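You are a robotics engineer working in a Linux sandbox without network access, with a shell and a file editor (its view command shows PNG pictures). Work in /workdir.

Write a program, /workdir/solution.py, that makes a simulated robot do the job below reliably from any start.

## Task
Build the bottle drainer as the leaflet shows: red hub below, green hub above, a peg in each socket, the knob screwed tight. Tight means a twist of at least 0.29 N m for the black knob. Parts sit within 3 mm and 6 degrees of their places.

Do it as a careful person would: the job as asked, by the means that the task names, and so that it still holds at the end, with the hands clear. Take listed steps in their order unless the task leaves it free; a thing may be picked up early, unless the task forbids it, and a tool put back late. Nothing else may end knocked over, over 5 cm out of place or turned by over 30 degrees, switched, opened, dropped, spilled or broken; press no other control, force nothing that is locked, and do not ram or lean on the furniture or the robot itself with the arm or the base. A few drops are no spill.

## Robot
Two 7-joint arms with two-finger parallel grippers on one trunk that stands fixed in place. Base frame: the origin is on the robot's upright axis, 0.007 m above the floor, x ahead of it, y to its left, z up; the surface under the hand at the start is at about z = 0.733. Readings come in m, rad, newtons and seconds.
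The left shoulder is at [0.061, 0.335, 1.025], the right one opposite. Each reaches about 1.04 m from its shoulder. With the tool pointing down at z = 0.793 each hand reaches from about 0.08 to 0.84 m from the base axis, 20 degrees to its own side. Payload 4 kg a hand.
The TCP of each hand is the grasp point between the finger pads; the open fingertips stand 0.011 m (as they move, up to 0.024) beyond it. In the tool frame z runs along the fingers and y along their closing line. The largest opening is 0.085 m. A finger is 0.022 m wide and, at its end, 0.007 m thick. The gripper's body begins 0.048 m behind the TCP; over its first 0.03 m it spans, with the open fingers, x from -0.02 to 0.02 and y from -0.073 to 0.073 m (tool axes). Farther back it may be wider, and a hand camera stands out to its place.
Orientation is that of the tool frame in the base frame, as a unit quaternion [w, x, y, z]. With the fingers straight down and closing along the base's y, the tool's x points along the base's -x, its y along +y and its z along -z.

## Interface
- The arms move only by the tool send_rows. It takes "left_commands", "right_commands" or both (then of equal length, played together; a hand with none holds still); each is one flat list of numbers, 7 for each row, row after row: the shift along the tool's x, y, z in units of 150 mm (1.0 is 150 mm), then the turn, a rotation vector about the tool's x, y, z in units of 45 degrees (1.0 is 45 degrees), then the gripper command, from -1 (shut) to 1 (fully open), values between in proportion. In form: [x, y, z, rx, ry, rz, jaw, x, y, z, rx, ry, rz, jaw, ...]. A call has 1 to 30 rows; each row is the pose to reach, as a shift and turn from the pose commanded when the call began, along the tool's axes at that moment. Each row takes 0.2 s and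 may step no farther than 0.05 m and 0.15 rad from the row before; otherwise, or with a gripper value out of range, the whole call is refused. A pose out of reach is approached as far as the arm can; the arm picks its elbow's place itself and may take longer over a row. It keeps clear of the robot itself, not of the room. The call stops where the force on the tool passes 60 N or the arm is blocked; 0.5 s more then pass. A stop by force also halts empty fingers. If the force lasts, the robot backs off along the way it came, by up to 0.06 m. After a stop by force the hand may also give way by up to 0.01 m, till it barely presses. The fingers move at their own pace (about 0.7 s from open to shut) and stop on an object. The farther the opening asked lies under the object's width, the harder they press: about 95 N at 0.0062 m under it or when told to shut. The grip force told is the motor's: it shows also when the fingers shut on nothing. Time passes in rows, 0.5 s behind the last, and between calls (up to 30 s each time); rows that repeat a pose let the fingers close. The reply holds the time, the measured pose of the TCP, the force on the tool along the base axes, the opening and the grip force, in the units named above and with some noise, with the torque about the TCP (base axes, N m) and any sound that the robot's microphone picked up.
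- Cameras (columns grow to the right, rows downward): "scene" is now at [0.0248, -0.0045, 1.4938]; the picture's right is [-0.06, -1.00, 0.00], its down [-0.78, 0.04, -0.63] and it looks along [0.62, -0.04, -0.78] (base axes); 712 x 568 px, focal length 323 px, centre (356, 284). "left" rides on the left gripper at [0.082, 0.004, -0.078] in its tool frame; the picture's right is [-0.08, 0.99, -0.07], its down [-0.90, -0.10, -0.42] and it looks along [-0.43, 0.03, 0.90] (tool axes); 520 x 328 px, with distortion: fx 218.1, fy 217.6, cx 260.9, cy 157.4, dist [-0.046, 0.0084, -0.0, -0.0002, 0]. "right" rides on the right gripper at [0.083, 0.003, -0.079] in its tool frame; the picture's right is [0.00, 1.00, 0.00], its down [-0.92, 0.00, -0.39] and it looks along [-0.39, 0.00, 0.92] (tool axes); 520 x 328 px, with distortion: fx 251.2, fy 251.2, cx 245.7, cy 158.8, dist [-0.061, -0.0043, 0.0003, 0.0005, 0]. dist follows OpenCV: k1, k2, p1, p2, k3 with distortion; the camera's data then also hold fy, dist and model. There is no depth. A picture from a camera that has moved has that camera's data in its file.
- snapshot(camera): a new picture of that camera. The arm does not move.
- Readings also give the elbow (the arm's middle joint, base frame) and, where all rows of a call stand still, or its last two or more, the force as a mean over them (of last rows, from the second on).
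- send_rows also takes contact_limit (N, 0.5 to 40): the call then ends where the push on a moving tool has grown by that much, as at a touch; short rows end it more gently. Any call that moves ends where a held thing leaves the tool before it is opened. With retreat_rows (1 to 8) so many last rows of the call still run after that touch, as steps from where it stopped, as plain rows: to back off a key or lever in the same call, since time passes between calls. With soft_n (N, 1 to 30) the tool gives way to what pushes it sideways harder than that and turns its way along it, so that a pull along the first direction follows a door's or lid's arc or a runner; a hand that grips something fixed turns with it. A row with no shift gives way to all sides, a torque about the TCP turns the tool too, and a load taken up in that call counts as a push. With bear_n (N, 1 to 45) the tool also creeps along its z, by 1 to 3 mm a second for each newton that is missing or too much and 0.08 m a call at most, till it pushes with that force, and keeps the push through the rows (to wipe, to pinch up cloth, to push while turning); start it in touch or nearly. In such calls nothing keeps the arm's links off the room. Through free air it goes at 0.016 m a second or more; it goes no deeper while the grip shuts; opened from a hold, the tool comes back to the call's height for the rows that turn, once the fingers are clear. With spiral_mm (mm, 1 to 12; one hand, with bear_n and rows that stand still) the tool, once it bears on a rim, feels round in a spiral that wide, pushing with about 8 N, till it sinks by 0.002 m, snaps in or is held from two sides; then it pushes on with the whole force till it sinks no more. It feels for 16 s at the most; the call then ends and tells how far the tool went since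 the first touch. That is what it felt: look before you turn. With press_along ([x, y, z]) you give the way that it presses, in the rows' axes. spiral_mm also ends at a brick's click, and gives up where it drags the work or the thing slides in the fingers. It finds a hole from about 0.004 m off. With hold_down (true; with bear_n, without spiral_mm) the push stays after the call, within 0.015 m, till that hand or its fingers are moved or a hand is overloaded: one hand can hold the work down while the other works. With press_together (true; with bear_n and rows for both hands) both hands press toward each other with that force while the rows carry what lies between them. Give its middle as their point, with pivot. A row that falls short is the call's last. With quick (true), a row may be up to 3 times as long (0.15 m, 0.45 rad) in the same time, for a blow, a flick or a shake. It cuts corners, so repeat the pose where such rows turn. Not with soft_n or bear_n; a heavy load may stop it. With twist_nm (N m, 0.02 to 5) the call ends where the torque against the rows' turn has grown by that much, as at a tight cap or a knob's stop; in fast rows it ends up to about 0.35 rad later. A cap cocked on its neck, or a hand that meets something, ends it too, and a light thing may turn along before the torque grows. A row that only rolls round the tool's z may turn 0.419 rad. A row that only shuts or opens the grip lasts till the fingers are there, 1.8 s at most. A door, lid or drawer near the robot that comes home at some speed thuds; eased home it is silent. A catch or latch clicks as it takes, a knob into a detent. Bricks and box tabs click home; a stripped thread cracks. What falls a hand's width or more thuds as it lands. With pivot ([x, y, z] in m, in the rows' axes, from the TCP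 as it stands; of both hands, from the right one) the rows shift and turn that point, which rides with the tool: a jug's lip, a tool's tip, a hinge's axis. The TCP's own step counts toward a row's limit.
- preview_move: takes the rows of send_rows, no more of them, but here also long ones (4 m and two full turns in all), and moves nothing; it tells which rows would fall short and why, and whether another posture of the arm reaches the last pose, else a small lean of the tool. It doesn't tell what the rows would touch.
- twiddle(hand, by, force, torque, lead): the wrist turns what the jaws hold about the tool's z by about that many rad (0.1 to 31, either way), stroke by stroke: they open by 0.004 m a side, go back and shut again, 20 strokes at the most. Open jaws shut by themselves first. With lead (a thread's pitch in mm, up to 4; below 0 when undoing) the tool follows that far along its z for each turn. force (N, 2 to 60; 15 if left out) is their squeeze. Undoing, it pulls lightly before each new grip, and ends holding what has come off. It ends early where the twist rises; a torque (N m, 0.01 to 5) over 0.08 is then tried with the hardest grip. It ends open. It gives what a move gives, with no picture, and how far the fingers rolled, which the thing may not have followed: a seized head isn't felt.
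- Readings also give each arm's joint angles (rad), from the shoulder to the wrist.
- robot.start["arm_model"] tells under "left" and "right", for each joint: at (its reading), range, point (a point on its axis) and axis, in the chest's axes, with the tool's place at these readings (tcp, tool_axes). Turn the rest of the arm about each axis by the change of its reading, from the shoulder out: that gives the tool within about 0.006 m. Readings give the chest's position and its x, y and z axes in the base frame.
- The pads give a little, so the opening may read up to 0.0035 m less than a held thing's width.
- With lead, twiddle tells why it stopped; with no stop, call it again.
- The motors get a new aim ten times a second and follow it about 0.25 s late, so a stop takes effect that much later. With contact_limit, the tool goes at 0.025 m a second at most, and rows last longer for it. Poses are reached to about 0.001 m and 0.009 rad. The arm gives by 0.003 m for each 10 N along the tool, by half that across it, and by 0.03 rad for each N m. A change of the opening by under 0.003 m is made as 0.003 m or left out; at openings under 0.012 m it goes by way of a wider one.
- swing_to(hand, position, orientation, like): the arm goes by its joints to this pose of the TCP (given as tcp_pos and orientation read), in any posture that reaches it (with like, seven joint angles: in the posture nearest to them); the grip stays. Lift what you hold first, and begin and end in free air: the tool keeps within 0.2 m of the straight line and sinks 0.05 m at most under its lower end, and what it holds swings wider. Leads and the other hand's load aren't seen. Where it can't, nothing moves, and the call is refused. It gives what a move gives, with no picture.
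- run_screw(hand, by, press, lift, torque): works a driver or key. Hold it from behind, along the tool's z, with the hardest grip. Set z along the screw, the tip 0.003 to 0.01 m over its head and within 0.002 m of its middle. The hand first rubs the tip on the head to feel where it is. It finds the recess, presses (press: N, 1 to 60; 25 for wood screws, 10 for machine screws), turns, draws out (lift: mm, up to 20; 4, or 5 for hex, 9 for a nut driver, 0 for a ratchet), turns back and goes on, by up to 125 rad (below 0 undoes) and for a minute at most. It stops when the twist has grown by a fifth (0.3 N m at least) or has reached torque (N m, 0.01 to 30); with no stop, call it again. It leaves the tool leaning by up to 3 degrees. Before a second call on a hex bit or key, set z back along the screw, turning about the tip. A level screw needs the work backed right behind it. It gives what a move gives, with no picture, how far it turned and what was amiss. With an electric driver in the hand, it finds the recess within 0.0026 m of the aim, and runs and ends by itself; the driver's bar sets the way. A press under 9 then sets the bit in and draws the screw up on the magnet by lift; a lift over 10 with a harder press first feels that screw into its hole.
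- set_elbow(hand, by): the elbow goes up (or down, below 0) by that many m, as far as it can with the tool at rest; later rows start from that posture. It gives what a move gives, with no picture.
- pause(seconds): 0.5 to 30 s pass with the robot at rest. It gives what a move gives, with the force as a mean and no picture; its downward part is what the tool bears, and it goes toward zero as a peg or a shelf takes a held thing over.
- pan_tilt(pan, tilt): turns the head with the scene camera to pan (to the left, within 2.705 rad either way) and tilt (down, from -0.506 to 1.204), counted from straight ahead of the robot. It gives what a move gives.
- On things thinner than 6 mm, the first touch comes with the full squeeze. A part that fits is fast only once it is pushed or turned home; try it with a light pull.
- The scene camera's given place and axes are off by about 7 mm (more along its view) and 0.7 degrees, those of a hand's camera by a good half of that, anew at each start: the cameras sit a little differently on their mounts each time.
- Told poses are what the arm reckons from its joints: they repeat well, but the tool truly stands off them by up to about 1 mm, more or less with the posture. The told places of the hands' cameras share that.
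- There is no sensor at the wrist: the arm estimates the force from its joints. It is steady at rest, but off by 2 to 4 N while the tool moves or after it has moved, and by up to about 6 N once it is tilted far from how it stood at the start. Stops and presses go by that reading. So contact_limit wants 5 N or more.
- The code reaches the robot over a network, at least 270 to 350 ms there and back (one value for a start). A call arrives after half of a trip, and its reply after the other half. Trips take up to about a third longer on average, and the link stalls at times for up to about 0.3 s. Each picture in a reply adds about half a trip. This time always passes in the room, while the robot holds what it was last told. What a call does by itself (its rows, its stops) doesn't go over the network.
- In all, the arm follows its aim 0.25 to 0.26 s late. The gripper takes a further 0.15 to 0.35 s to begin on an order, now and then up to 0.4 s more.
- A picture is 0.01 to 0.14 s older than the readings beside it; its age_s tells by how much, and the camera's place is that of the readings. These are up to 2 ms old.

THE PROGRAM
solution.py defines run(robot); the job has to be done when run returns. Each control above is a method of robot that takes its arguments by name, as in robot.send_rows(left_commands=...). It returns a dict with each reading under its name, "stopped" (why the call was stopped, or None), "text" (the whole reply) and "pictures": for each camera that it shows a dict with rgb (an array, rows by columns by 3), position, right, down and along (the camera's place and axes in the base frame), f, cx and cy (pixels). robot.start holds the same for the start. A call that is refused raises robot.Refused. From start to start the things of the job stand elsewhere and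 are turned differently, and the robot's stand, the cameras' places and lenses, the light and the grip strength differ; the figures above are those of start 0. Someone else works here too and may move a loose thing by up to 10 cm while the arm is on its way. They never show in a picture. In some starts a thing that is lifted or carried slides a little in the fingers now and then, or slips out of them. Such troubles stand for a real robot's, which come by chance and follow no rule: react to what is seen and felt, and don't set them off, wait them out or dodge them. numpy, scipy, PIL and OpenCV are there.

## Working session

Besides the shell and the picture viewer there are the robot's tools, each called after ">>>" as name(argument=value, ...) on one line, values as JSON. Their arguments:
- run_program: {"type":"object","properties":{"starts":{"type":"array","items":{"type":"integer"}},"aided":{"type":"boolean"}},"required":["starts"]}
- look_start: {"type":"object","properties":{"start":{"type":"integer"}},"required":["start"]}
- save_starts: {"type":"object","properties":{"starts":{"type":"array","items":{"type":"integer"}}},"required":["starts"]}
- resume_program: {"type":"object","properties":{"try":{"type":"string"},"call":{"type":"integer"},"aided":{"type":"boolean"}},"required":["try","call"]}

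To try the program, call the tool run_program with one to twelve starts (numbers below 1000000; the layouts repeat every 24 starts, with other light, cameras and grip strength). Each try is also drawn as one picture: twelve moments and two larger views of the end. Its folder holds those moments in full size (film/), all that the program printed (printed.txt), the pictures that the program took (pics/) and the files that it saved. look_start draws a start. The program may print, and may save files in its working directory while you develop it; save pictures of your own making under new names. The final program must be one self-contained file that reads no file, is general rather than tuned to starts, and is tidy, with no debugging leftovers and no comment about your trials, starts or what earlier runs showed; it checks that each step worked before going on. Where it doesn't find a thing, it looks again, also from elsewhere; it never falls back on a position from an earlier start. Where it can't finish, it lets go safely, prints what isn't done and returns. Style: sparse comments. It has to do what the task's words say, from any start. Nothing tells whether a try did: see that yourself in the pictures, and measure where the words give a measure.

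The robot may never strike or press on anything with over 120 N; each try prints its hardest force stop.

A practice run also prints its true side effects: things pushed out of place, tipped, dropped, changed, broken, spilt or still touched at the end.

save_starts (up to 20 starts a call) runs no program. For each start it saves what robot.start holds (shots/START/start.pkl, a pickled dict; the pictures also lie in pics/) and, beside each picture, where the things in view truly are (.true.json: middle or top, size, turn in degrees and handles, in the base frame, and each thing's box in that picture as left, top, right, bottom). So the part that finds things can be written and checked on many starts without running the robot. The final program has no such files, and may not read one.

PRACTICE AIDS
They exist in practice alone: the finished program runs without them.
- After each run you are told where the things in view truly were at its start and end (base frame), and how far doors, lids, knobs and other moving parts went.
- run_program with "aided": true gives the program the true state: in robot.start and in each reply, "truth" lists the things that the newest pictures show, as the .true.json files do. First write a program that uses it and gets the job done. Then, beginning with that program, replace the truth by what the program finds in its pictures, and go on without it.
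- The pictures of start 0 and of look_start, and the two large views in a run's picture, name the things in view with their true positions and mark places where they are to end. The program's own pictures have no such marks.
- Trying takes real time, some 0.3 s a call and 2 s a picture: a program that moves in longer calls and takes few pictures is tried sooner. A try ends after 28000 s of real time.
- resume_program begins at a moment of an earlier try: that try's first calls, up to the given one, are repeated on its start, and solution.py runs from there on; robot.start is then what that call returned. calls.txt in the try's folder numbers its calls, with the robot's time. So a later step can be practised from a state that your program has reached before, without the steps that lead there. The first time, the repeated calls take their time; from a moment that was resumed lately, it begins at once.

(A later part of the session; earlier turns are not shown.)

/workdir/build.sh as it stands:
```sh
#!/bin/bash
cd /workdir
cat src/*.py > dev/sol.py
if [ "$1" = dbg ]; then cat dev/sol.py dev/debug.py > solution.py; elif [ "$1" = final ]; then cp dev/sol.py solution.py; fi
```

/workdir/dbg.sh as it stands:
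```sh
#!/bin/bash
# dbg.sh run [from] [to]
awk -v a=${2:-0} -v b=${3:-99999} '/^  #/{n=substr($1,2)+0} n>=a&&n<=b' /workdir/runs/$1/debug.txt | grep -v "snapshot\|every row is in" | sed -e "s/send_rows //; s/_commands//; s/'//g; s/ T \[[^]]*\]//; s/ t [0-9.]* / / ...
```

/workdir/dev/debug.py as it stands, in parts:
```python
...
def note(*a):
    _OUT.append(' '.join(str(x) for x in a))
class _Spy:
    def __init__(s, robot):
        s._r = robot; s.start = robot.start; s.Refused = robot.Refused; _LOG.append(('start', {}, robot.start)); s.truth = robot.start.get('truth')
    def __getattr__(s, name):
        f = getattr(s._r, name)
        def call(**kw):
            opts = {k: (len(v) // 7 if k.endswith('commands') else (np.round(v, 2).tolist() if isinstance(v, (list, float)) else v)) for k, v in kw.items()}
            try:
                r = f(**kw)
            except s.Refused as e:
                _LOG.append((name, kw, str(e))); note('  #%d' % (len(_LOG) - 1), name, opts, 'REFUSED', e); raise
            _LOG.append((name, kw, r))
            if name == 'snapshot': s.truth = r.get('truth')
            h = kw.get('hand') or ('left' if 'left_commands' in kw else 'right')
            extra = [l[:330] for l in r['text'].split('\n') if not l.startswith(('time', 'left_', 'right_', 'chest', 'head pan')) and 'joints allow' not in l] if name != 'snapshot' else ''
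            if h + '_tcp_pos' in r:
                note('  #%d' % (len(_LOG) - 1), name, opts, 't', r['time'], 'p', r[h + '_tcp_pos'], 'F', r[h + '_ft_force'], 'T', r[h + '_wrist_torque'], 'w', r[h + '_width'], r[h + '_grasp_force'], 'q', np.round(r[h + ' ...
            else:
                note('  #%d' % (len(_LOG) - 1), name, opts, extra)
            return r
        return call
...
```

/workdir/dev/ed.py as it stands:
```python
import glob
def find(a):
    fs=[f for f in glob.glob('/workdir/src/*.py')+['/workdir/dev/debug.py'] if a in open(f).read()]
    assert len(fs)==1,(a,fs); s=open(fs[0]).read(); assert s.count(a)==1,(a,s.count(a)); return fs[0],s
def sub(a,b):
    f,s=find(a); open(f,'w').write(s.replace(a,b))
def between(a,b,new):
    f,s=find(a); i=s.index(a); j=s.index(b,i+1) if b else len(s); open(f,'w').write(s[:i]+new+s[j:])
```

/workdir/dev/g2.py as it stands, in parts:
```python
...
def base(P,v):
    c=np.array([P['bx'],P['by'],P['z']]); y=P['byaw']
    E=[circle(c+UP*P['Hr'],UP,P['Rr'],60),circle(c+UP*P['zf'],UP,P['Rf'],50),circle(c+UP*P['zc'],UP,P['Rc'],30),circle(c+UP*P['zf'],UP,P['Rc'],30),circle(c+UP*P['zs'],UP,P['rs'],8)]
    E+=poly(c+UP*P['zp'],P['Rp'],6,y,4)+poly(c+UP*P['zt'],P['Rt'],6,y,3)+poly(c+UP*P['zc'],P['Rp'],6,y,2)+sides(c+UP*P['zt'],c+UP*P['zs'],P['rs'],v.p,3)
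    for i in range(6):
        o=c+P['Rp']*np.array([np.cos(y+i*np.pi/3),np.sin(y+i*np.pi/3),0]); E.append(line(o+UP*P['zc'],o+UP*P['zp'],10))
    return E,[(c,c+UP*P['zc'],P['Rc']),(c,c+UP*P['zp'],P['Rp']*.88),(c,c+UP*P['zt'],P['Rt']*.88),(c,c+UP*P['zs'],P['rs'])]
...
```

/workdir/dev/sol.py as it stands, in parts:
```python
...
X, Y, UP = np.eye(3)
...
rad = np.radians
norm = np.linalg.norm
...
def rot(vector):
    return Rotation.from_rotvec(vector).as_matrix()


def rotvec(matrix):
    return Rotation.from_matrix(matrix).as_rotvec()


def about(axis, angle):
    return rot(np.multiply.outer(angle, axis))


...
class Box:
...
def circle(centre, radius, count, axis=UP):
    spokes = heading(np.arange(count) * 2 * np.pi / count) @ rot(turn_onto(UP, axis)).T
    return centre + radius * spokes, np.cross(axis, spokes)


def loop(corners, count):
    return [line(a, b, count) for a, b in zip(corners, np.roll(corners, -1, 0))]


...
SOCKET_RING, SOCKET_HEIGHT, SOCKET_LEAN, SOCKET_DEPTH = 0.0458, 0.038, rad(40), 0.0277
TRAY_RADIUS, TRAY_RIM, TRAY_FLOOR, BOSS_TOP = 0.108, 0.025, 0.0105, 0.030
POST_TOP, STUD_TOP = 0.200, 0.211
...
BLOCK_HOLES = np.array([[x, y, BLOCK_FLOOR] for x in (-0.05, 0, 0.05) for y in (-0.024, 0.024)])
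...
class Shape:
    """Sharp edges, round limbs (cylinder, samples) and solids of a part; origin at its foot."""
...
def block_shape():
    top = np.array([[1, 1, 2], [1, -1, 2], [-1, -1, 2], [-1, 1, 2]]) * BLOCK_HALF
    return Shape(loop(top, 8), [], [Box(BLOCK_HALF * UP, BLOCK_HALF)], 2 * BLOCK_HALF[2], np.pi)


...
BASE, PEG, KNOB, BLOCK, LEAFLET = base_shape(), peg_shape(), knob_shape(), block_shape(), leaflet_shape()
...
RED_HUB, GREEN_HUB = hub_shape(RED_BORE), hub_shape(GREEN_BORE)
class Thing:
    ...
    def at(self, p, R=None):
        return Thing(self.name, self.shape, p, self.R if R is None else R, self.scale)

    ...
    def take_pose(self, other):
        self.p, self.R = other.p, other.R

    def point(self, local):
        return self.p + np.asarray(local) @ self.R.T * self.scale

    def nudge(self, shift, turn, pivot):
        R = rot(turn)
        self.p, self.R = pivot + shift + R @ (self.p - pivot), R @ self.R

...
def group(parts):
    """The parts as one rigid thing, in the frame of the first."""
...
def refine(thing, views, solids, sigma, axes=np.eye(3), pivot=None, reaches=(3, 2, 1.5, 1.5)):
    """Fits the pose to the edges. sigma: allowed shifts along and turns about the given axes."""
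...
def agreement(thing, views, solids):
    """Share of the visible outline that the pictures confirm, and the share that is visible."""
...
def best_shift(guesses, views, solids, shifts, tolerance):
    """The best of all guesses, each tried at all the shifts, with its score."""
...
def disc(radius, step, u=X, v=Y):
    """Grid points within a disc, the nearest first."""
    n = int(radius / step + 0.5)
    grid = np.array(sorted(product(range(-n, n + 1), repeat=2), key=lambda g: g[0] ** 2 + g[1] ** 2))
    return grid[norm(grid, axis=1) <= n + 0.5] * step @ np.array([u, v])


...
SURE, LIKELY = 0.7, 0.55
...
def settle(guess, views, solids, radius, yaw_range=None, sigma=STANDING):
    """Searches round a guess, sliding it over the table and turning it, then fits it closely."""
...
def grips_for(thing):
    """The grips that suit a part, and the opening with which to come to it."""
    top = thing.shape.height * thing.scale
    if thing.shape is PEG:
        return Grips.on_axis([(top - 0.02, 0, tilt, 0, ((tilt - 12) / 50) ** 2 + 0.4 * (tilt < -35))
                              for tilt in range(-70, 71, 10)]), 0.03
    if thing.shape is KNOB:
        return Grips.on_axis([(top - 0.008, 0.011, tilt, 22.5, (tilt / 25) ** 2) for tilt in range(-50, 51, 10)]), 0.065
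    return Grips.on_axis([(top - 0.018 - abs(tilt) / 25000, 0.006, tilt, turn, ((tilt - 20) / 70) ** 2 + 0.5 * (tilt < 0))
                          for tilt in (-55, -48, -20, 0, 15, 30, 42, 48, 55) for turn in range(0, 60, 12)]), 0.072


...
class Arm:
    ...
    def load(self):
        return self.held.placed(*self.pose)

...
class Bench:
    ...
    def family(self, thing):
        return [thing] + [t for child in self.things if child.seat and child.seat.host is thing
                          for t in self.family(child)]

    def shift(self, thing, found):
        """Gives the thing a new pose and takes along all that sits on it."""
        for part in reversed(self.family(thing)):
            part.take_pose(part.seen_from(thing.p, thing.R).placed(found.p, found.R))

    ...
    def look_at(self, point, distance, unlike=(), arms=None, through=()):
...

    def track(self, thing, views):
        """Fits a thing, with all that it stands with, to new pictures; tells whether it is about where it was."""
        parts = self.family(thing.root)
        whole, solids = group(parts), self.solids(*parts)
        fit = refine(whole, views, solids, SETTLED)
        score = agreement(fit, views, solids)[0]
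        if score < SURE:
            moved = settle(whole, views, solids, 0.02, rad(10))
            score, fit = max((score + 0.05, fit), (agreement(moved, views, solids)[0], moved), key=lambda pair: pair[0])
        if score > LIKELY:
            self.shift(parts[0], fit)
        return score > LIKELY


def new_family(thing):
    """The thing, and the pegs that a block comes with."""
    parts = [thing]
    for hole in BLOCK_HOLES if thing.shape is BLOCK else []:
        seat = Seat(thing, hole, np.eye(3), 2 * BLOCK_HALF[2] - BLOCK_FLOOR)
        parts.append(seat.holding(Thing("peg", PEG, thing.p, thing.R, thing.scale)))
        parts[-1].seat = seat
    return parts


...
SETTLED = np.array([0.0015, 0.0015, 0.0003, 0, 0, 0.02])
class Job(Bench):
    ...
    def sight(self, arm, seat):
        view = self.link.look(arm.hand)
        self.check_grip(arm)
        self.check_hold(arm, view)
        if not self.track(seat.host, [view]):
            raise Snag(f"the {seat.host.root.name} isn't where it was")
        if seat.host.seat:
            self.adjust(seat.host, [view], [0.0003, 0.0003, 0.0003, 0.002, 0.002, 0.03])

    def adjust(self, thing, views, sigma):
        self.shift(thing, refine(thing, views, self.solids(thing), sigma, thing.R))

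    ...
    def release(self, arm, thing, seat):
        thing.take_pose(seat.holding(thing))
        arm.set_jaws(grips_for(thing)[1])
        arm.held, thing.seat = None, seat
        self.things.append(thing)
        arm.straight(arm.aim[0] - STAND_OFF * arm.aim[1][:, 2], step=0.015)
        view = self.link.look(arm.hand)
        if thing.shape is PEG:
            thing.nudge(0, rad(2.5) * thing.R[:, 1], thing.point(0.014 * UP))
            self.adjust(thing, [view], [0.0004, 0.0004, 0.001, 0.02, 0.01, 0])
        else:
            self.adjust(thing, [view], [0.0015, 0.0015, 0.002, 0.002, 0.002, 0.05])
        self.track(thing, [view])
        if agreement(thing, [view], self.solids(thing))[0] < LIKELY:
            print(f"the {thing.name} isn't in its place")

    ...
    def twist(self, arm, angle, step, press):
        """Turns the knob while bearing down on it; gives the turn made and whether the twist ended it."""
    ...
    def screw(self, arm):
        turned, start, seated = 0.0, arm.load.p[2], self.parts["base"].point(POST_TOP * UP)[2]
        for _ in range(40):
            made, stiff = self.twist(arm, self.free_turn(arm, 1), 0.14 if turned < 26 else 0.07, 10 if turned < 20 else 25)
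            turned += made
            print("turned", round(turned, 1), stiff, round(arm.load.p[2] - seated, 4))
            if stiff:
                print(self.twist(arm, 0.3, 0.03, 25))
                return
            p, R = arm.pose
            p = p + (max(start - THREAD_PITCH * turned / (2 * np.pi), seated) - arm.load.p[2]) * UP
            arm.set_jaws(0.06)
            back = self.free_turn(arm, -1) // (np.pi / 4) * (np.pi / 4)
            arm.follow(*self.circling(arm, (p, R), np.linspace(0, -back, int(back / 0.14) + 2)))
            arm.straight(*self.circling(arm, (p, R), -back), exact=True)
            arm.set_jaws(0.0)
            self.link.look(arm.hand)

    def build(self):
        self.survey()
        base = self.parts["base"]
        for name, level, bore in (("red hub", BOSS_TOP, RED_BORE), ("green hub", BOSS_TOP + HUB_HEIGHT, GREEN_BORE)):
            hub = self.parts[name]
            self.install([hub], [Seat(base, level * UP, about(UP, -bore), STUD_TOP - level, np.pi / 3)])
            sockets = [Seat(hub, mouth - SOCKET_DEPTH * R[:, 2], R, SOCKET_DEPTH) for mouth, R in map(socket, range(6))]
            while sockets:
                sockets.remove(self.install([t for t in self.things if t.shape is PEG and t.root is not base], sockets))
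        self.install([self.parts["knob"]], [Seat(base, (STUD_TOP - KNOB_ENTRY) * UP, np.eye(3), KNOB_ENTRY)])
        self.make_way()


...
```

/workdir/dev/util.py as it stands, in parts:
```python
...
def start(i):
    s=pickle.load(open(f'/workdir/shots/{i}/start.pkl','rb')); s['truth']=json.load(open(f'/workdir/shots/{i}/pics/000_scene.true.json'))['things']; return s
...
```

```bash
cd /workdir && ./dbg.sh 012_start17 0 100 2>&1 | cut -c1-190 | head -130
```

```text
  #2 {left: 18} p [0.2822,0.7674,1.0843] F [0.8,1.9,-0.2] w 0.0853 0.0 q [1.4,-0.7,1.7,1.2,0.7,1.7,1.3] 
  #3 swing_to {hand: left,position: [0.28,0.77,1.08],orientation: [0.0,0.94,-0.34,0.0],like: [-1.46,0.48,-0.63,1.18,0.28,1.56,1.58]} p [0.2824,0.767,1.0848] F [2.3,1.9,0.0] w 0.0853 0.1 q [-
  #5 {right: 18} p [0.2811,-0.7675,1.0851] F [1.7,-0.7,0.3] w 0.0853 0.0 q [-1.0,0.4,0.2,1.2,-0.1,1.5,1.9] 
  #8 {left: 14} p [0.5718,0.3273,1.0114] F [-0.8,-0.6,0.2] w 0.0853 0.1 q [-0.9,0.7,-1.0,1.6,-0.0,1.0,1.8] 
  #11 {left: 14} p [0.5568,0.0872,0.9976] F [3.3,0.9,-1.5] w 0.0853 0.1 q [0.4,0.8,-0.7,1.1,1.0,1.7,2.1] 
  #14 {left: 27} p [0.64,0.3475,1.006] F [0.4,0.9,-2.0] w 0.0853 0.0 q [-0.4,0.8,-0.4,1.0,-0.3,1.5,-0.1] 
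  #17 {left: 7} p [0.6064,0.1369,0.9799] F [1.4,1.2,-0.8] w 0.0853 0.0 q [0.2,0.7,-0.3,1.0,0.2,1.4,-0.1] 
  #20 {left: 18} p [0.2809,0.7663,1.0841] F [0.2,1.8,-0.2] w 0.0853 0.0 q [-1.0,0.4,0.2,1.2,-0.1,1.5,0.2] 
  #22 {right: 19} p [0.5313,-0.0597,0.9948] F [0.1,2.5,0.4] w 0.0853 0.2 q [-0.1,0.4,-0.5,1.8,-0.3,0.6,2.0] 
  #25 {right: 14} p [0.6635,-0.1068,0.9893] F [-0.4,2.0,1.0] w 0.0853 0.0 q [-0.1,0.8,-0.2,1.1,-0.7,1.3,0.5] 
  #28 {right: 10} p [0.5322,0.1394,0.9912] F [0.1,-1.7,1.3] w 0.0853 0.0 q [1.2,0.9,0.4,0.9,0.3,1.3,-0.3] 
  #31 {right: 20} p [0.59,0.1128,0.965] F [-0.4,-0.3,1.0] w 0.0853 0.0 q [0.7,0.8,-0.3,1.2,0.7,1.0,2.3] 
SEARCH block 0.82 block at [ 0.7165 -0.0558  0.758 ] tilt 0.0
SEARCH block 0.82 block at [0.5349 0.3567 0.7574] tilt 0.0
SEARCH red hub 0.77 red hub err [-0.5  0.1  0.4] tilt 0.0/0 dyaw -0.3
SEARCH green hub 0.76 green hub err [-0.5  0.5 -0.2] tilt 0.0/0 dyaw 0.2
SEARCH knob 0.75 knob err [-0.1 -0.6 -0.6] tilt 0.0/0 dyaw 1.2
SURVEY base err [-0.4  0.4 -1.3] tilt 0.0/0 dyaw 0.4
SURVEY red hub err [-0.4 -0.   0.4] tilt 0.0/0 dyaw -0.3
SURVEY green hub err [-0.5  0.3 -0.3] tilt 0.0/0 dyaw 0.2
SURVEY knob err [-0.  -0.2 -0.7] tilt 0.0/0 dyaw 0.5
CLUTTER [[0.41,-0.26],[0.43,-0.72],[0.67,-0.7],[0.36,0.58],[0.49,0.73],[0.75,-0.64],[0.2,0.29],[0.78,-0.66],[0.68,-0.27],[0.51,-0.31],[0.54,-0.3],[0.77,-0.25],[0.77,-0.25],[0.9,-0.22],[0.84,
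  #34 {right: 24} p [0.2804,-0.7663,1.0846] F [1.9,-0.9,1.0] w 0.0853 0.2 q [-0.7,0.5,0.7,1.2,-0.3,1.6,2.0] 
  #35 {left: 1} p [0.281,0.7659,1.0844] F [1.5,0.5,1.1] w 0.0725 0.2 q [-1.0,0.4,0.2,1.2,-0.1,1.5,0.2] 
  #37 {left: 25} p [0.4953,-0.0785,0.8499] F [0.6,1.3,1.5] w 0.0725 0.0 q [0.2,1.2,-0.5,0.9,-0.3,1.5,-1.1] 
GRASP red hub left
TRACK red hub True ag 0.83 vis 1.00 d [ 1.6  1.4 -0.4] r [-0.   0.  -0.1] | red hub err [ 1.2  1.4 -0. ] tilt 0.0/0 dyaw -0.4
  #39 {left: 1} p [0.4913,-0.0799,0.8429] F [2.2,1.9,-0.2] w 0.0725 0.1 q [0.2,1.2,-0.5,0.9,-0.3,1.4,-1.1] 
  #40 {left: 6,contact_limit: 8} p [0.4593,-0.1069,0.8054] F [-0.1,3.1,0.8] w 0.0725 0.1 q [0.3,1.2,-0.5,1.0,-0.3,1.3,-1.1] 
TRACK red hub True ag 0.75 vis 1.73 d [ 0.1  0.1 -0.1] r [-0.   0.   0.1] | red hub err [ 1.3  1.5 -0.2] tilt 0.0/0 dyaw -0.3
  #42 {left: 1} p [0.4597,-0.1069,0.8058] F [-0.4,3.0,0.8] w 0.0452 91.4 q [0.3,1.2,-0.5,1.0,-0.3,1.3,-1.1] 
  #43 {left: 4} p [0.4592,-0.1071,0.8432] F [0.7,1.1,-0.6] w 0.0452 92.4 q [0.3,1.2,-0.5,1.0,-0.3,1.3,-1.1] 
HOLD phi 48 ag 0.69 vis 0.99 d [-0.3 -0.   1.4] r [-0.1 -0.2  0. ] | red hub err [ 1.   0.5 -1.5] tilt 0.2/0 dyaw -0.2
  #46 {left: 10} p [0.6204,0.1145,1.0303] F [-1.1,2.2,-0.4] w 0.0452 92.1 q [-0.3,0.6,-0.4,1.5,-0.7,1.0,-1.5] 
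HOLD phi 48 ag 0.61 vis 0.94 d [-0.1  0.3 -0. ] r [-0.2 -0.1  0.1] | red hub err [-1.3  2.2 -1.3] tilt 0.6/0 dyaw 0.9
TRACK base True ag 0.81 vis 0.26 d [-0.3  0.7 -0. ] r [-0.  -0.   0.1] | base err [-0.7  1.2 -1.3] tilt 0.0/0 dyaw 0.5
  #48 {left: 2} p [0.6203,0.114,1.0154] F [0.1,1.6,-0.2] w 0.0452 92.6 q [-0.2,0.6,-0.4,1.5,-0.7,1.0,-1.5] 
  #49 {left: 1} p [0.6205,0.114,1.0124] F [-1.0,3.2,-0.8] w 0.0452 92.2 q [-0.2,0.6,-0.4,1.5,-0.7,0.9,-1.5] 
  #50 {left: 19,contact_limit: 8} p [0.6201,0.1145,0.8343] F [-2.4,3.2,5.5] w 0.0452 92.6 q [-0.3,0.9,-0.5,1.6,-0.8,0.6,-1.1] 
INSERTED red hub h -0.3
  #51 {left: 1} p [0.6198,0.1145,0.8342] F [-0.8,0.5,-0.9] w 0.0719 0.1 q [-0.3,0.9,-0.5,1.6,-0.8,0.6,-1.1] 
  #52 {left: 5} p [0.6093,0.1607,0.8738] F [-1.1,0.6,0.2] w 0.0719 0.0 q [-0.4,0.8,-0.5,1.6,-0.8,0.7,-1.1] 
ADJUST ag 0.82 vis 0.91 d [-0.1 -0.1  0.5] r [-0.  -0.  -0.4] | red hub err [-0.8  1.1 -0.5] tilt 0.0/0 dyaw 0.1
TRACK base True ag 0.82 vis 0.83 d [ 0.1 -0.9 -0.2] r [-0.  -0.  -0.1] | red hub err [-0.7  0.2 -0.7] tilt 0.0/0 dyaw 0.1
  #55 {left: 20} p [0.2834,0.7668,1.085] F [0.8,1.3,0.2] w 0.0719 0.1 q [-0.9,0.4,0.4,1.2,-0.2,1.5,-1.7] 
  #56 {right: 1} p [0.2807,-0.7659,1.0851] F [0.1,0.3,0.4] w 0.0299 0.1 q [-0.7,0.5,0.7,1.2,-0.3,1.6,2.0] 
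  #58 {right: 22} p [0.626,-0.0089,0.8879] F [-0.7,-1.6,1.4] w 0.0299 0.1 q [0.8,0.8,-0.1,1.5,1.3,1.0,1.0] 
GRASP peg right
TRACK block True ag 0.77 vis 0.92 d [ 0.4  0.4 -0.4] r [-0. -0. -0.] | peg err [ 0.2  0.1 -1. ] tilt 0.0/0
  #60 {right: 1} p [0.6329,-0.0109,0.884] F [-0.4,-1.3,1.3] w 0.0299 0.0 q [0.8,0.9,-0.1,1.5,1.3,1.0,1.0] 
  #61 {right: 6,contact_limit: 8} p [0.6728,-0.0278,0.846] F [1.5,-0.7,0.1] w 0.0299 0.0 q [0.7,0.9,-0.1,1.5,1.3,0.9,1.0] 
TRACK block True ag 0.75 vis 1.49 d [ 0.4 -0.2 -0.1] r [-0.  0. -0.] | peg err [ 0.6 -0.1 -1.1] tilt 0.0/0
  #63 {right: 1} p [0.6724,-0.0274,0.8465] F [1.3,-0.8,0.4] w 0.0104 96.0 q [0.7,0.9,-0.1,1.5,1.3,0.9,1.0] 
  #64 {right: 5} p [0.6724,-0.0274,0.8975] F [1.5,-0.5,0.1] w 0.0104 95.7 q [0.7,0.9,-0.1,1.4,1.3,0.9,1.1] 
HOLD phi 50 ag 0.84 vis 0.70 d [-1.2  0.5  0.7] r [-0.1 -0.3  0.1] | peg err [ 1.6 -0.3 -0.6] tilt 0.6/0
  #67 {right: 7} p [0.7265,0.0493,0.8989] F [2.1,-0.8,1.8] w 0.0104 95.0 q [0.2,1.1,-0.8,0.8,0.7,1.0,2.2] 
HOLD phi 50 ag 0.74 vis 0.73 d [-0.1  0.4 -1.2] r [-0.1  0.1  0.1] | peg err [1.3 0.7 0.6] tilt 40.1/40
TRACK base True ag 0.86 vis 0.17 d [0.8 0.2 0.1] r [ 0.  -0.  -0.3] | red hub err [ 0.2  0.4 -0.6] tilt 0.0/0 dyaw -0.3
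ADJUST ag 0.76 vis 0.12 d [-0. -0. -0.] r [ 0. -0. -0.] | red hub err [ 0.1  0.4 -0.6] tilt 0.0/0 dyaw -0.3
  #69 {right: 2} p [0.7199,0.0527,0.8862] F [0.9,0.4,1.1] w 0.0104 95.5 q [0.2,1.1,-0.8,0.9,0.7,1.0,2.2] 
  #70 {right: 1} p [0.7173,0.0552,0.8818] F [1.0,-0.3,1.6] w 0.0104 95.5 q [0.2,1.1,-0.8,0.9,0.7,1.0,2.2] 
  #71 {right: 4,contact_limit: 8} p [0.7003,0.0638,0.8602] F [3.5,-0.7,4.8] w 0.0104 95.8 q [0.2,1.1,-0.8,1.0,0.7,0.9,2.1] 
INSERTED peg h 0.2
  #72 {right: 1} p [0.7002,0.0638,0.8602] F [0.6,0.2,2.1] w 0.0299 0.0 q [0.2,1.1,-0.8,1.0,0.7,0.9,2.1] 
  #73 {right: 5} p [0.68,0.0459,0.9165] F [0.2,0.9,0.3] w 0.0299 0.9 q [0.2,1.0,-0.8,1.1,0.7,1.0,2.1] 
ADJUST ag 0.84 vis 0.75 d [ 0.2 -0.1  0.3] r [-0. -0.  0.] | peg err [0.7 0.6 0.6] tilt 42.4/42
TRACK base True ag 0.75 vis 0.61 d [-0.7  0.4  0.7] r [-0.  -0.  -0.5] | peg err [-0.3  0.5  1.3] tilt 42.4/42
  #76 {right: 24} p [0.2844,-0.7657,1.0855] F [0.8,-1.3,1.8] w 0.0299 0.0 q [-1.3,0.5,-0.4,1.2,0.2,1.6,1.6] 
  #77 {left: 1} p [0.2836,0.767,1.0851] F [1.4,1.3,-0.7] w 0.0299 0.0 q [-0.9,0.4,0.4,1.2,-0.2,1.5,-1.7] 
  #79 {left: 22} p [0.4504,0.3437,1.0004] F [1.1,1.8,-1.0] w 0.0304 0.1 q [-0.4,0.0,-0.3,2.1,-0.0,0.7,0.2] 
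  #80 {left: 21} p [0.6256,-0.0784,0.8962] F [1.7,0.9,1.1] w 0.0304 0.1 q [0.6,0.9,-0.5,1.3,1.3,1.0,1.4] 
GRASP peg left
TRACK block True ag 0.75 vis 0.86 d [-0.3  0.6  0. ] r [-0.  -0.  -0.2] | peg err [ 0.8 -0.  -1.1] tilt 0.0/0
  #82 {left: 1} p [0.6323,-0.0769,0.889] F [0.3,1.1,-0.5] w 0.0304 0.0 q [0.6,0.9,-0.5,1.3,1.3,1.0,1.4] 
  #83 {left: 6,contact_limit: 8} p [0.6662,-0.0724,0.8469] F [1.1,-0.1,0.2] w 0.0304 0.1 q [0.6,1.0,-0.5,1.3,1.4,1.0,1.4] 
TRACK block True ag 0.75 vis 1.41 d [-0.  0. -0.] r [ 0. -0. -0.] | peg err [ 0.7  0.1 -1.1] tilt 0.0/0
  #85 {left: 1} p [0.6663,-0.0722,0.8467] F [1.2,-0.1,0.4] w 0.0107 95.6 q [0.6,1.0,-0.5,1.3,1.4,1.0,1.4] 
  #86 {left: 5} p [0.666,-0.0724,0.8976] F [-0.1,1.6,-1.6] w 0.0107 95.2 q [0.6,0.9,-0.5,1.2,1.3,1.0,1.5] 
HOLD phi 40 ag 0.64 vis 0.73 d [-0.5  0.1  0.9] r [-0.  -0.3  0. ] | peg err [ 1.1  0.7 -1.6] tilt 0.3/0
  #89 {left: 22} p [0.6975,0.0529,1.0391] F [-0.3,0.5,-1.5] w 0.0107 95.8 q [0.0,0.7,-0.6,1.1,0.2,1.0,-0.4] 
  #90 {left: 21} p [0.7267,0.1708,0.8995] F [1.0,2.6,1.4] w 0.0104 95.5 q [-0.2,1.1,-0.3,0.8,-0.6,1.3,-2.4] 
HOLD phi 40 ag 0.87 vis 0.70 d [-1.  -0.2  0.7] r [ 0.  -0.4 -0. ] | peg err [ 0.7 -1.7 -1.6] tilt 39.7/40
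TRACK base True ag 0.84 vis 0.47 d [-0.4 -0.3 -0.6] r [-0.   0.   0.4] | red hub err [ 0.1  0.4 -0.6] tilt 0.0/0 dyaw -0.3
ADJUST ag 0.82 vis 0.38 d [-0.   0.1 -0. ] r [-0.   0.   0.6] | red hub err [ 0.1  0.5 -0.6] tilt 0.0/0 dyaw 0.3
  #92 {left: 2} p [0.7168,0.1689,0.8884] F [0.7,1.7,1.0] w 0.0104 95.8 q [-0.2,1.1,-0.3,0.9,-0.6,1.3,-2.3] 
  #93 {left: 1} p [0.7143,0.1676,0.8853] F [-0.4,1.7,0.5] w 0.0104 95.8 q [-0.2,1.1,-0.3,0.9,-0.6,1.3,-2.3] 
  #94 {left: 4,contact_limit: 8} p [0.7111,0.1648,0.8808] F [0.0,1.0,1.1] w 0.0104 95.8 q [-0.2,1.1,-0.3,1.0,-0.6,1.2,-2.3] ["stopped in row 3 (left hand): TOUCH
  #95 {left: 3,contact_limit: 8} p [0.6967,0.1568,0.8596] F [3.1,1.4,0.3] w 0.0104 95.8 q [-0.2,1.1,-0.3,1.0,-0.6,1.2,-2.3] 
INSERTED peg h -2.4
  #96 {left: 1} p [0.6954,0.1562,0.8581] F [0.2,2.9,0.9] w 0.0296 0.0 q [-0.2,1.1,-0.3,1.0,-0.6,1.2,-2.3] 
  #97 {left: 5} p [0.6961,0.203,0.9033] F [0.0,2.2,0.5] w 0.0299 0.0 q [-0.3,1.0,-0.3,1.0,-0.6,1.3,-2.3] 
ADJUST ag 0.69 vis 0.77 d [0.2 0.1 0.2] r [-0.6  0.2  0.4] | peg err [ 2.4 -1.   0.2] tilt 42.9/43
TRACK base True ag 0.81 vis 0.82 d [-1.5 -0.5 -0.2] r [0.  0.  2.6] | peg err [-0.8  1.1 -0.1] tilt 42.9/43
  #100 {left: 19} p [0.2857,0.7669,1.0875] F [0.6,-0.8,-1.1] w 0.0296 0.1 q [-1.0,0.4,0.1,1.2,-0.0,1.5,-1.8] 
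```

View /workdir/runs/012_start17/film.png

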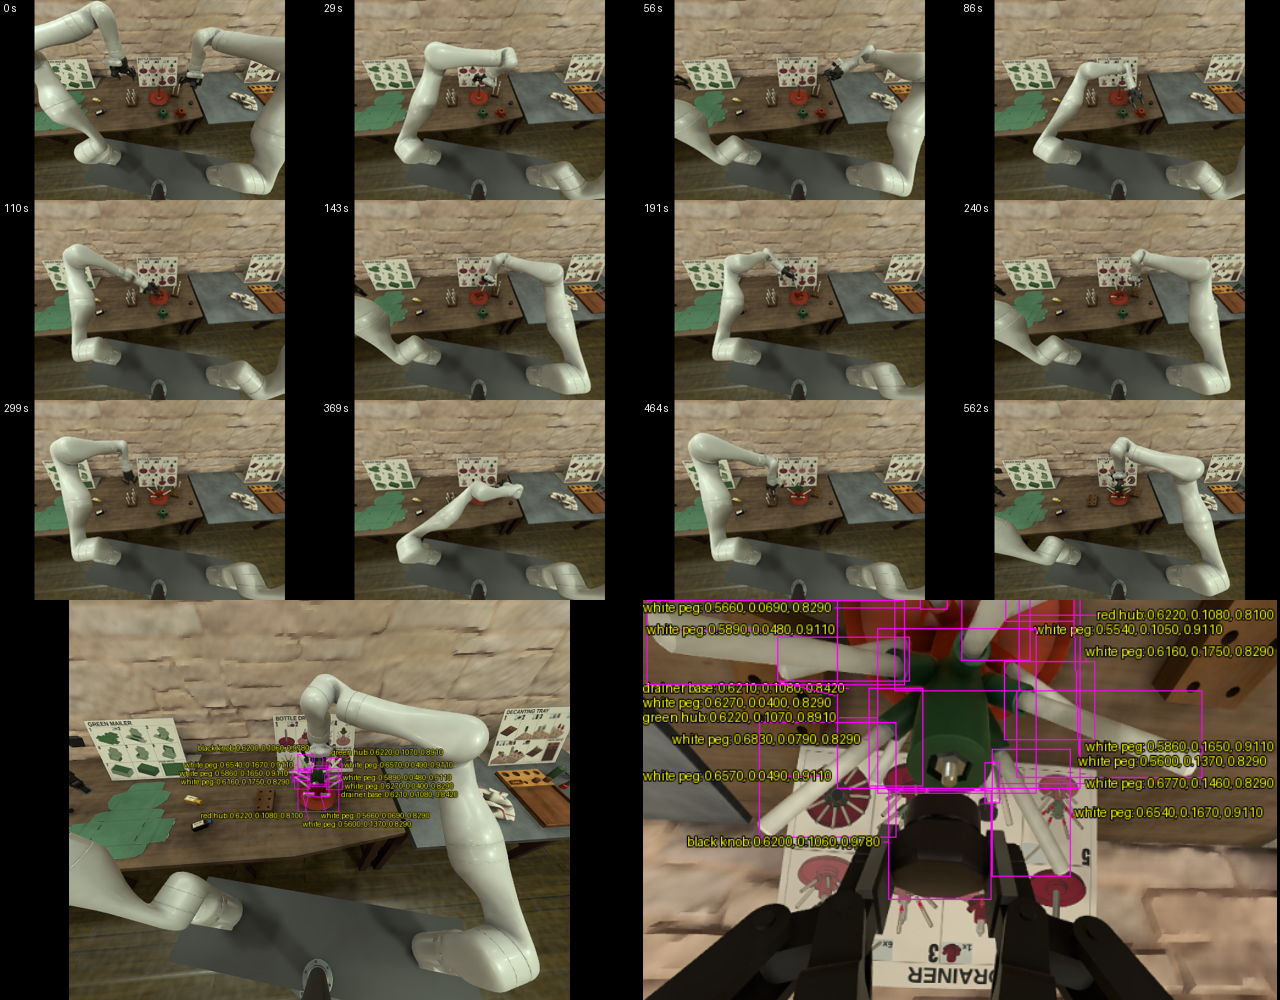

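```bash
cd /workdir/dev && cat > e1.py <<'EOF'
from ed import *
sub("        self.p, self.R = other.p, other.R\n","        self.p, self.R = other.p, rot(rotvec(other.R))\n")
sub("TRAY_RIM, TRAY_FLOOR, BOSS_TOP = 0.108, 0.025,","TRAY_RIM, TRAY_FLOOR, BOSS_TOP = 0.108, 0.0245,")
sub("    return Shape(loop(top, 8), [], [Box(","    holes = [circle(hole * [1, 1, 0] + top[0] * UP, 0.0068, 8) for hole in BLOCK_HOLES]\n    return Shape(loop(top, 8) + holes, [], [Box(")
between("    def track(self, thing, views):","def new_family",'''    def fit(self, thing, views, radius, yaw_range):
        """Fits a thing, with all that sits on it, to new pictures; tells whether it is about where it was."""
        parts = self.family(thing)
        whole, solids = group(parts), self.solids(*parts)
        fit = refine(whole, views, solids, SETTLED)
        score = agreement(fit, views, solids)[0]
        if score < SURE:
            moved = settle(whole, views, solids, radius, yaw_range)
            score, fit = max((score + 0.03, fit), (agreement(moved, views, solids)[0], moved), key=lambda pair: pair[0])
        if score > LIKELY:
            self.shift(thing, fit)
        return score > LIKELY

    def track(self, thing, views):
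        """Fits all that a thing stands with; the hubs have some play on the post."""
        root = thing.root
        hubs = [part for part in self.family(root)[1:] if part.shape in (RED_HUB, GREEN_HUB)]
        for radius in (0.004, 0.02):
            found = self.fit(root, views, radius, rad(10))
            for hub in hubs:
                parts = self.family(hub)
                whole, solids = group(parts), self.solids(*parts)
                turned = [whole.at(whole.p, about(UP, turn) @ whole.R) for turn in disc(0.12, 0.012, X, 0 * X)[:, 0]]
                best = best_shift(turned, views, solids, np.zeros((1, 3)), 1.5)[1]
                self.shift(hub, refine(best, views, solids, [0, 0, 0, 0, 0, 0.02]))
            if found:
                break
        return found


''')
sub("for turn in disc(0.12, 0.012, X, 0 * X)[:, 0]]","for turn in sorted(np.linspace(-0.12, 0.12, 17), key=abs)]")
sub('''        if seat.host.seat:
            self.adjust(seat.host, [view], [0.0003, 0.0003, 0.0003, 0.002, 0.002, 0.03])
''','')
sub('''        if thing.shape is PEG:
            thing.nudge(0, rad(2.5) * thing.R[:, 1], thing.point(0.014 * UP))
''','''        if thing.shape is PEG:
            thing.nudge(0, rad(2.5) * thing.R[:, 1], thing.point(0.014 * UP))
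            self.track(thing, [view])
''')
sub('''0.002, 0.002, 0.05])
        self.track(thing, [view])
''','''0.002, 0.002, 0.05])
''')
sub('''            hub = self.parts[name]
''','''            hub = self.parts[name]
            view = self.look_at(base.point(0.16 * UP), 0.17, through=[base])
            self.track(base, [view])
            base.take_pose(refine(base, [view], self.solids(base), [0, 0, 0, 0, 0, 0.05]))
''')
sub("            if name == 'snapshot': s.truth = r.get('truth')\n","""            if name == 'snapshot':
                s.truth = r.get('truth')
                for x in s.truth or []:
                    if x['name'] != 'white peg':
                        o = s.seen.get(x['name'])
                        if o is not None and norm(np.subtract(o['centre'], x['centre'])) > 0.004 and abs(o['centre'][2] - x['centre'][2]) < 0.003: note('MOVED', x['name'], o['centre'], x['centre'], o['yaw'], x['yaw'])
                        s.seen[x['name']] = x
""")
sub("s.truth = robot.start.get('truth')\n","s.truth = robot.start.get('truth'); s.seen = {x['name']: x for x in s.truth or []}\n")
sub('''            print("turned", round(turned, 1), stiff, round(arm.load.p[2] - seated, 4))''','''            note("TURNED", round(turned, 1), stiff, round(arm.load.p[2] - seated, 4))''')
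sub("                print(self.twist(arm, 0.3, 0.03, 25))","                note(self.twist(arm, 0.3, 0.03, 25))")
EOF
python e1.py && cd .. && ./build.sh dbg && python -c "import solution" && python - <<'EOF'
import json
T=json.load(open('/workdir/shots/0/pics/000_scene.true.json'))
for t in T['things']:
    if 'peg' not in t['name']: print({k:v for k,v in t.items() if k!='box'})
EOF
```

```text
{'name': 'drainer base', 'centre': [0.585, -0.01, 0.84], 'size': [0.219, 0.214, 0.214], 'yaw': -24.0, 'tilt': 0, 'foot_top_z': [0.733, 0.947]}
{'name': 'red hub', 'centre': [0.512, 0.261, 0.776], 'size': [0.11, 0.099, 0.086], 'yaw': 116.0, 'tilt': 0, 'foot_top_z': [0.733, 0.819]}
{'name': 'green hub', 'centre': [0.413, -0.284, 0.776], 'size': [0.099, 0.11, 0.086], 'yaw': -129.0, 'tilt': 0, 'foot_top_z': [0.733, 0.819]}
{'name': 'black knob', 'centre': [0.68, -0.413, 0.75], 'size': [0.043, 0.043, 0.035], 'yaw': 158.0, 'tilt': 0, 'foot_top_z': [0.733, 0.768]}
```

>>> run_program(starts=[96,97,98,99], aided=true)

```text
start 96: the program ran to its end; ended at 833 s after 411 calls; force stops 0; side effects: none; picture: runs/013_start96/film.png
truly, at the start (base frame, m): drainer base middle [0.585, -0.01, 0.84], turned -24.0 degrees; white peg middle [0.623, 0.249, 0.805], turned -14.0 degrees; white peg middle [0.667, 0.224, 0.805], turned -27.0 degrees; white peg middle [0.711, 0.198, 0.805], turned -54.0 degrees; white peg middle [0.599, 0.207, 0.805], turned -73.0 degrees; white peg middle [0.643, 0.181, 0.805], turned 96.0 degrees; white peg middle [0.687, 0.156, 0.805], turned 144.0 degrees; red hub middle [0.512, 0.261, 0.776], turned 116.0 degrees; white peg middle [0.656, -0.185, 0.805], turned 107.0 degrees; white peg middle [0.699, -0.213, 0.805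], turned 166.0 degrees; white peg middle [0.741, -0.24, 0.805], turned 108.0 degrees; white peg middle [0.63, -0.226, 0.805], turned 69.0 degrees; white peg middle [0.672, -0.254, 0.805], turned -112.0 degrees; white peg middle [0.715, -0.281, 0.805], turned -170.0 degrees; green hub middle [0.413, -0.284, 0.776], turned -129.0 degrees; black knob middle [0.68, -0.413, 0.75], turned 158.0 degrees
truly, at the end (base frame, m): drainer base middle [0.586, -0.009, 0.84], turned -24.0 degrees; white peg middle [0.582, 0.062, 0.827], turned -30.0 degrees; white peg middle [0.657, -0.002, 0.913], turned 21.0 degrees; white peg middle [0.544, 0.049, 0.913], turned -75.0 degrees; white peg middle [0.646, 0.03, 0.827], turned -83.0 degrees; white peg middle [0.526, -0.048, 0.827], turned 66.0 degrees; white peg middle [0.514, -0.016, 0.913], turned 87.0 degrees; red hub middle [0.586, -0.009, 0.807], turned 93.0 degrees; white peg middle [0.59, -0.081, 0.827], turned 108.0 degrees; white peg middle [0.556, -0.074, 0.913], turned 147.0 degrees; white peg middle [0.615, 0.056, 0.913], turned 149.0 degrees; white peg middle [0.522, 0.023, 0.827], turned 89.0 degrees; white peg middle [0.627, -0.067, 0.913], turned -111.0 degrees; white peg middle [0.65, -0.042, 0.827], turned 168.0 degrees; green hub middle [0.586, -0.009, 0.893], turned -84.0 degrees; black knob middle [0.586, -0.009, 0.953], turned -104.0 degrees
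the knob isn't in its place
calls 412 real 902 cpu 25

start 97: the program ran to its end; ended at 141 s after 68 calls; force stops 0; side effects: bt hub1 is still touched; picture: runs/013_start97/film.png
truly, at the start (base frame, m): drainer base middle [0.681, -0.007, 0.839], turned -45.0 degrees; white peg middle [0.566, 0.249, 0.804], turned 18.0 degrees; white peg middle [0.617, 0.245, 0.804], turned -72.0 degrees; white peg middle [0.668, 0.242, 0.804], turned -10.0 degrees; white peg middle [0.563, 0.2, 0.804], turned 89.0 degrees; white peg middle [0.614, 0.197, 0.804], turned 154.0 degrees; white peg middle [0.665, 0.194, 0.804], turned 93.0 degrees; red hub middle [0.459, 0.239, 0.775], turned -115.0 degrees; white peg middle [0.597, -0.221, 0.804], turned -53.0 degrees; white peg middle [0.648, -0.219, 0.804], turned -14.0 degrees; white peg middle [0.698, -0.216, 0.804], turned 75.0 degrees; white peg middle [0.599, -0.27, 0.804], turned -80.0 degrees; white peg middle [0.65, -0.268, 0.804], turned 22.0 degrees; white peg middle [0.701, -0.265, 0.804], turned -92.0 degrees; green hub middle [0.456, -0.083, 0.775], turned 173.0 degrees; black knob middle [0.602, -0.343, 0.749], turned -84.0 degrees
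truly, at the end (base frame, m): drainer base middle [0.681, -0.007, 0.839], turned -45.0 degrees; white peg middle [0.566, 0.249, 0.804], turned 18.0 degrees; white peg middle [0.617, 0.245, 0.804], turned -72.0 degrees; white peg middle [0.668, 0.242, 0.804], turned -10.0 degrees; white peg middle [0.614, 0.197, 0.804], turned 154.0 degrees; white peg middle [0.665, 0.194, 0.804], turned 93.0 degrees; red hub middle [0.684, -0.005, 1.012], turned -171.0 degrees; white peg middle [0.597, -0.221, 0.804], turned -53.0 degrees; white peg middle [0.648, -0.219, 0.804], turned -14.0 degrees; white peg middle [0.698, -0.216, 0.804], turned 75.0 degrees; white peg middle [0.599, -0.27, 0.804], turned -80.0 degrees; white peg middle [0.65, -0.268, 0.804], turned 22.0 degrees; white peg middle [0.701, -0.265, 0.804], turned -92.0 degrees; green hub middle [0.456, -0.083, 0.775], turned 173.0 degrees; black knob middle [0.602, -0.343, 0.749], turned -84.0 degrees; leaflet middle [0.946, -0.047, 0.865], turned -93.0 degrees
Traceback (most recent call last):
  File "solution.py", line 1567, in run
    _run(_SPY)
    ~~~~^^^^^^
  File "solution.py", line 1526, in run
    Job(robot).build()
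    ~~~~~~~~~~~~~~~~^^
  File "solution.py", line 1509, in build
    self.install([hub], [Seat(base, level * UP, about(UP, -bore), STUD_TOP - level, np.pi / 3)])
    ~~~~~~~~~~~~^^^^^^^^^^^^^^^^^^^^^^^^^^^^^^^^^^^^^^^^^^^^^^^^^^^^^^^^^^^^^^^^^^^^^^^^^^^^^^^^
  File "solution.py", line 1446, in install
    self.insert(arm, seat)
    ~~~~~~~~~~~^^^^^^^^^^^
  File "solution.py", line 1586, in g
    b = before(*a, **k); r = f(*a, **k); after(r, b, *a, **k); return r
                             ~^^^^^^^^^
  File "solution.py", line 1412, in insert
    raise Snag(f"the {arm.held.name} doesn't go in")
<run_path>.Snag: the red hub doesn't go in

calls 69 real 102 cpu 10

start 98: the program ran to its end; ended at 428 s after 248 calls; force stops 0; side effects: bt peg6 is still touched; picture: runs/013_start98/film.png
truly, at the start (base frame, m): drainer base middle [0.587, -0.029, 0.83], turned 71.0 degrees; white peg middle [0.551, 0.216, 0.797], turned 86.0 degrees; white peg middle [0.598, 0.219, 0.797], turned 110.0 degrees; white peg middle [0.645, 0.222, 0.797], turned 163.0 degrees; white peg middle [0.554, 0.171, 0.797], turned -139.0 degrees; white peg middle [0.601, 0.174, 0.797], turned -144.0 degrees; white peg middle [0.648, 0.177, 0.797], turned 113.0 degrees; red hub middle [0.368, -0.067, 0.771], turned 15.0 degrees; white peg middle [0.523, -0.202, 0.797], turned -154.0 degrees; white peg middle [0.569, -0.208, 0.797], turned 167.0 degrees; white peg middle [0.616, -0.213, 0.797], turned -6.0 degrees; white peg middle [0.517, -0.247, 0.797], turned 72.0 degrees; white peg middle [0.564, -0.252, 0.797], turned 40.0 degrees; white peg middle [0.611, -0.258, 0.797], turned -147.0 degrees; green hub middle [0.396, 0.241, 0.771], turned 79.0 degrees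; black knob middle [0.545, -0.328, 0.747], turned 55.0 degrees
truly, at the end (base frame, m): drainer base middle [0.587, -0.029, 0.83], turned 71.0 degrees; white peg middle [0.653, -0.016, 0.818], turned 109.0 degrees; white peg middle [0.523, -0.041, 0.818], turned 69.0 degrees; white peg middle [0.609, 0.034, 0.818], turned 153.0 degrees; white peg middle [0.631, -0.079, 0.818], turned -165.0 degrees; white peg middle [0.649, -0.05, 0.898], turned -137.0 degrees; white peg middle [0.657, 0.037, 0.936], turned 121.0 degrees; red hub middle [0.587, -0.029, 0.799], turned 71.0 degrees; white peg middle [0.523, -0.202, 0.797], turned -154.0 degrees; white peg middle [0.569, -0.208, 0.797], turned 167.0 degrees; white peg middle [0.566, -0.091, 0.818], turned -11.0 degrees; white peg middle [0.517, -0.247, 0.797], turned 72.0 degrees; white peg middle [0.564, -0.252, 0.797], turned 40.0 degrees; white peg middle [0.544, 0.021, 0.818], turned -131.0 degrees; green hub middle [0.587, -0.029, 0.879], turned 71.0 degrees; black knob middle [0.545, -0.328, 0.747], turned 55.0 degrees
Traceback (most recent call last):
  File "solution.py", line 1567, in run
    _run(_SPY)
    ~~~~^^^^^^
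  File "solution.py", line 1526, in run
    Job(robot).build()
    ~~~~~~~~~~~~~~~~^^
  File "solution.py", line 1512, in build
    sockets.remove(self.install([t for t in self.things if t.shape is PEG and t.root is not base], sockets))
                   ~~~~~~~~~~~~^^^^^^^^^^^^^^^^^^^^^^^^^^^^^^^^^^^^^^^^^^^^^^^^^^^^^^^^^^^^^^^^^^^^^^^^^^^^
  File "solution.py", line 1446, in install
    self.insert(arm, seat)
    ~~~~~~~~~~~^^^^^^^^^^^
  File "solution.py", line 1586, in g
    b = before(*a, **k); r = f(*a, **k); after(r, b, *a, **k); return r
                             ~^^^^^^^^^
  File "solution.py", line 1412, in insert
    raise Snag(f"the {arm.held.name} doesn't go in")
<run_path>.Snag: the peg doesn't go in

calls 249 real 347 cpu 20

start 99: the program ran to its end; ended at 405 s after 230 calls; force stops 0; side effects: bt peg12 is still touched; picture: runs/013_start99/film.png
truly, at the start (base frame, m): drainer base middle [0.659, -0.1, 0.846], turned -99.0 degrees; white peg middle [0.663, 0.197, 0.812], turned -135.0 degrees; white peg middle [0.704, 0.172, 0.812], turned -42.0 degrees; white peg middle [0.746, 0.147, 0.812], turned -121.0 degrees; white peg middle [0.639, 0.157, 0.812], turned -96.0 degrees; white peg middle [0.681, 0.132, 0.812], turned 13.0 degrees; white peg middle [0.722, 0.107, 0.812], turned 26.0 degrees; red hub middle [0.502, -0.329, 0.785], turned 25.0 degrees; white peg middle [0.646, -0.311, 0.812], turned 114.0 degrees; white peg middle [0.694, -0.314, 0.812], turned -171.0 degrees; white peg middle [0.742, -0.316, 0.812], turned 42.0 degrees; white peg middle [0.643, -0.357, 0.812], turned -159.0 degrees; white peg middle [0.691, -0.36, 0.812], turned 48.0 degrees; white peg middle [0.739, -0.363, 0.812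], turned 93.0 degrees; green hub middle [0.491, 0.03, 0.785], turned -71.0 degrees; black knob middle [0.477, -0.453, 0.761], turned -102.0 degrees
truly, at the end (base frame, m): drainer base middle [0.659, -0.1, 0.846], turned -99.0 degrees; white peg middle [0.596, -0.124, 0.833], turned -174.0 degrees; white peg middle [0.704, 0.172, 0.812], turned -42.0 degrees; white peg middle [0.746, 0.147, 0.812], turned -122.0 degrees; white peg middle [0.671, -0.033, 0.834], turned -48.0 degrees; white peg middle [0.681, 0.132, 0.812], turned 13.0 degrees; white peg middle [0.722, 0.107, 0.812], turned 26.0 degrees; red hub middle [0.66, -0.1, 0.814], turned 81.0 degrees; white peg middle [0.723, -0.076, 0.834], turned 128.0 degrees; white peg middle [0.649, -0.167, 0.833], turned 162.0 degrees; white peg middle [0.742, -0.316, 0.812], turned 42.0 degrees; white peg middle [0.713, -0.143, 0.833], turned -156.0 degrees; white peg middle [0.608, -0.057, 0.834], turned 67.0 degrees; white peg middle [0.752, -0.129, 0.953], turned 71.0 degrees; green hub middle [0.659, -0.1, 0.896], turned -101.0 degrees; black knob middle [0.477, -0.453, 0.761], turned -102.0 degrees
Traceback (most recent call last):
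  File "solution.py", line 1567, in run
    _run(_SPY)
    ~~~~^^^^^^
  File "solution.py", line 1526, in run
    Job(robot).build()
    ~~~~~~~~~~~~~~~~^^
  File "solution.py", line 1512, in build
    sockets.remove(self.install([t for t in self.things if t.shape is PEG and t.root is not base], sockets))
                   ~~~~~~~~~~~~^^^^^^^^^^^^^^^^^^^^^^^^^^^^^^^^^^^^^^^^^^^^^^^^^^^^^^^^^^^^^^^^^^^^^^^^^^^^
  File "solution.py", line 1446, in install
    self.insert(arm, seat)
    ~~~~~~~~~~~^^^^^^^^^^^
  File "solution.py", line 1586, in g
    b = before(*a, **k); r = f(*a, **k); after(r, b, *a, **k); return r
                             ~^^^^^^^^^
  File "solution.py", line 1412, in insert
    raise Snag(f"the {arm.held.name} doesn't go in")
<run_path>.Snag: the peg doesn't go in

calls 231 real 302 cpu 16
```

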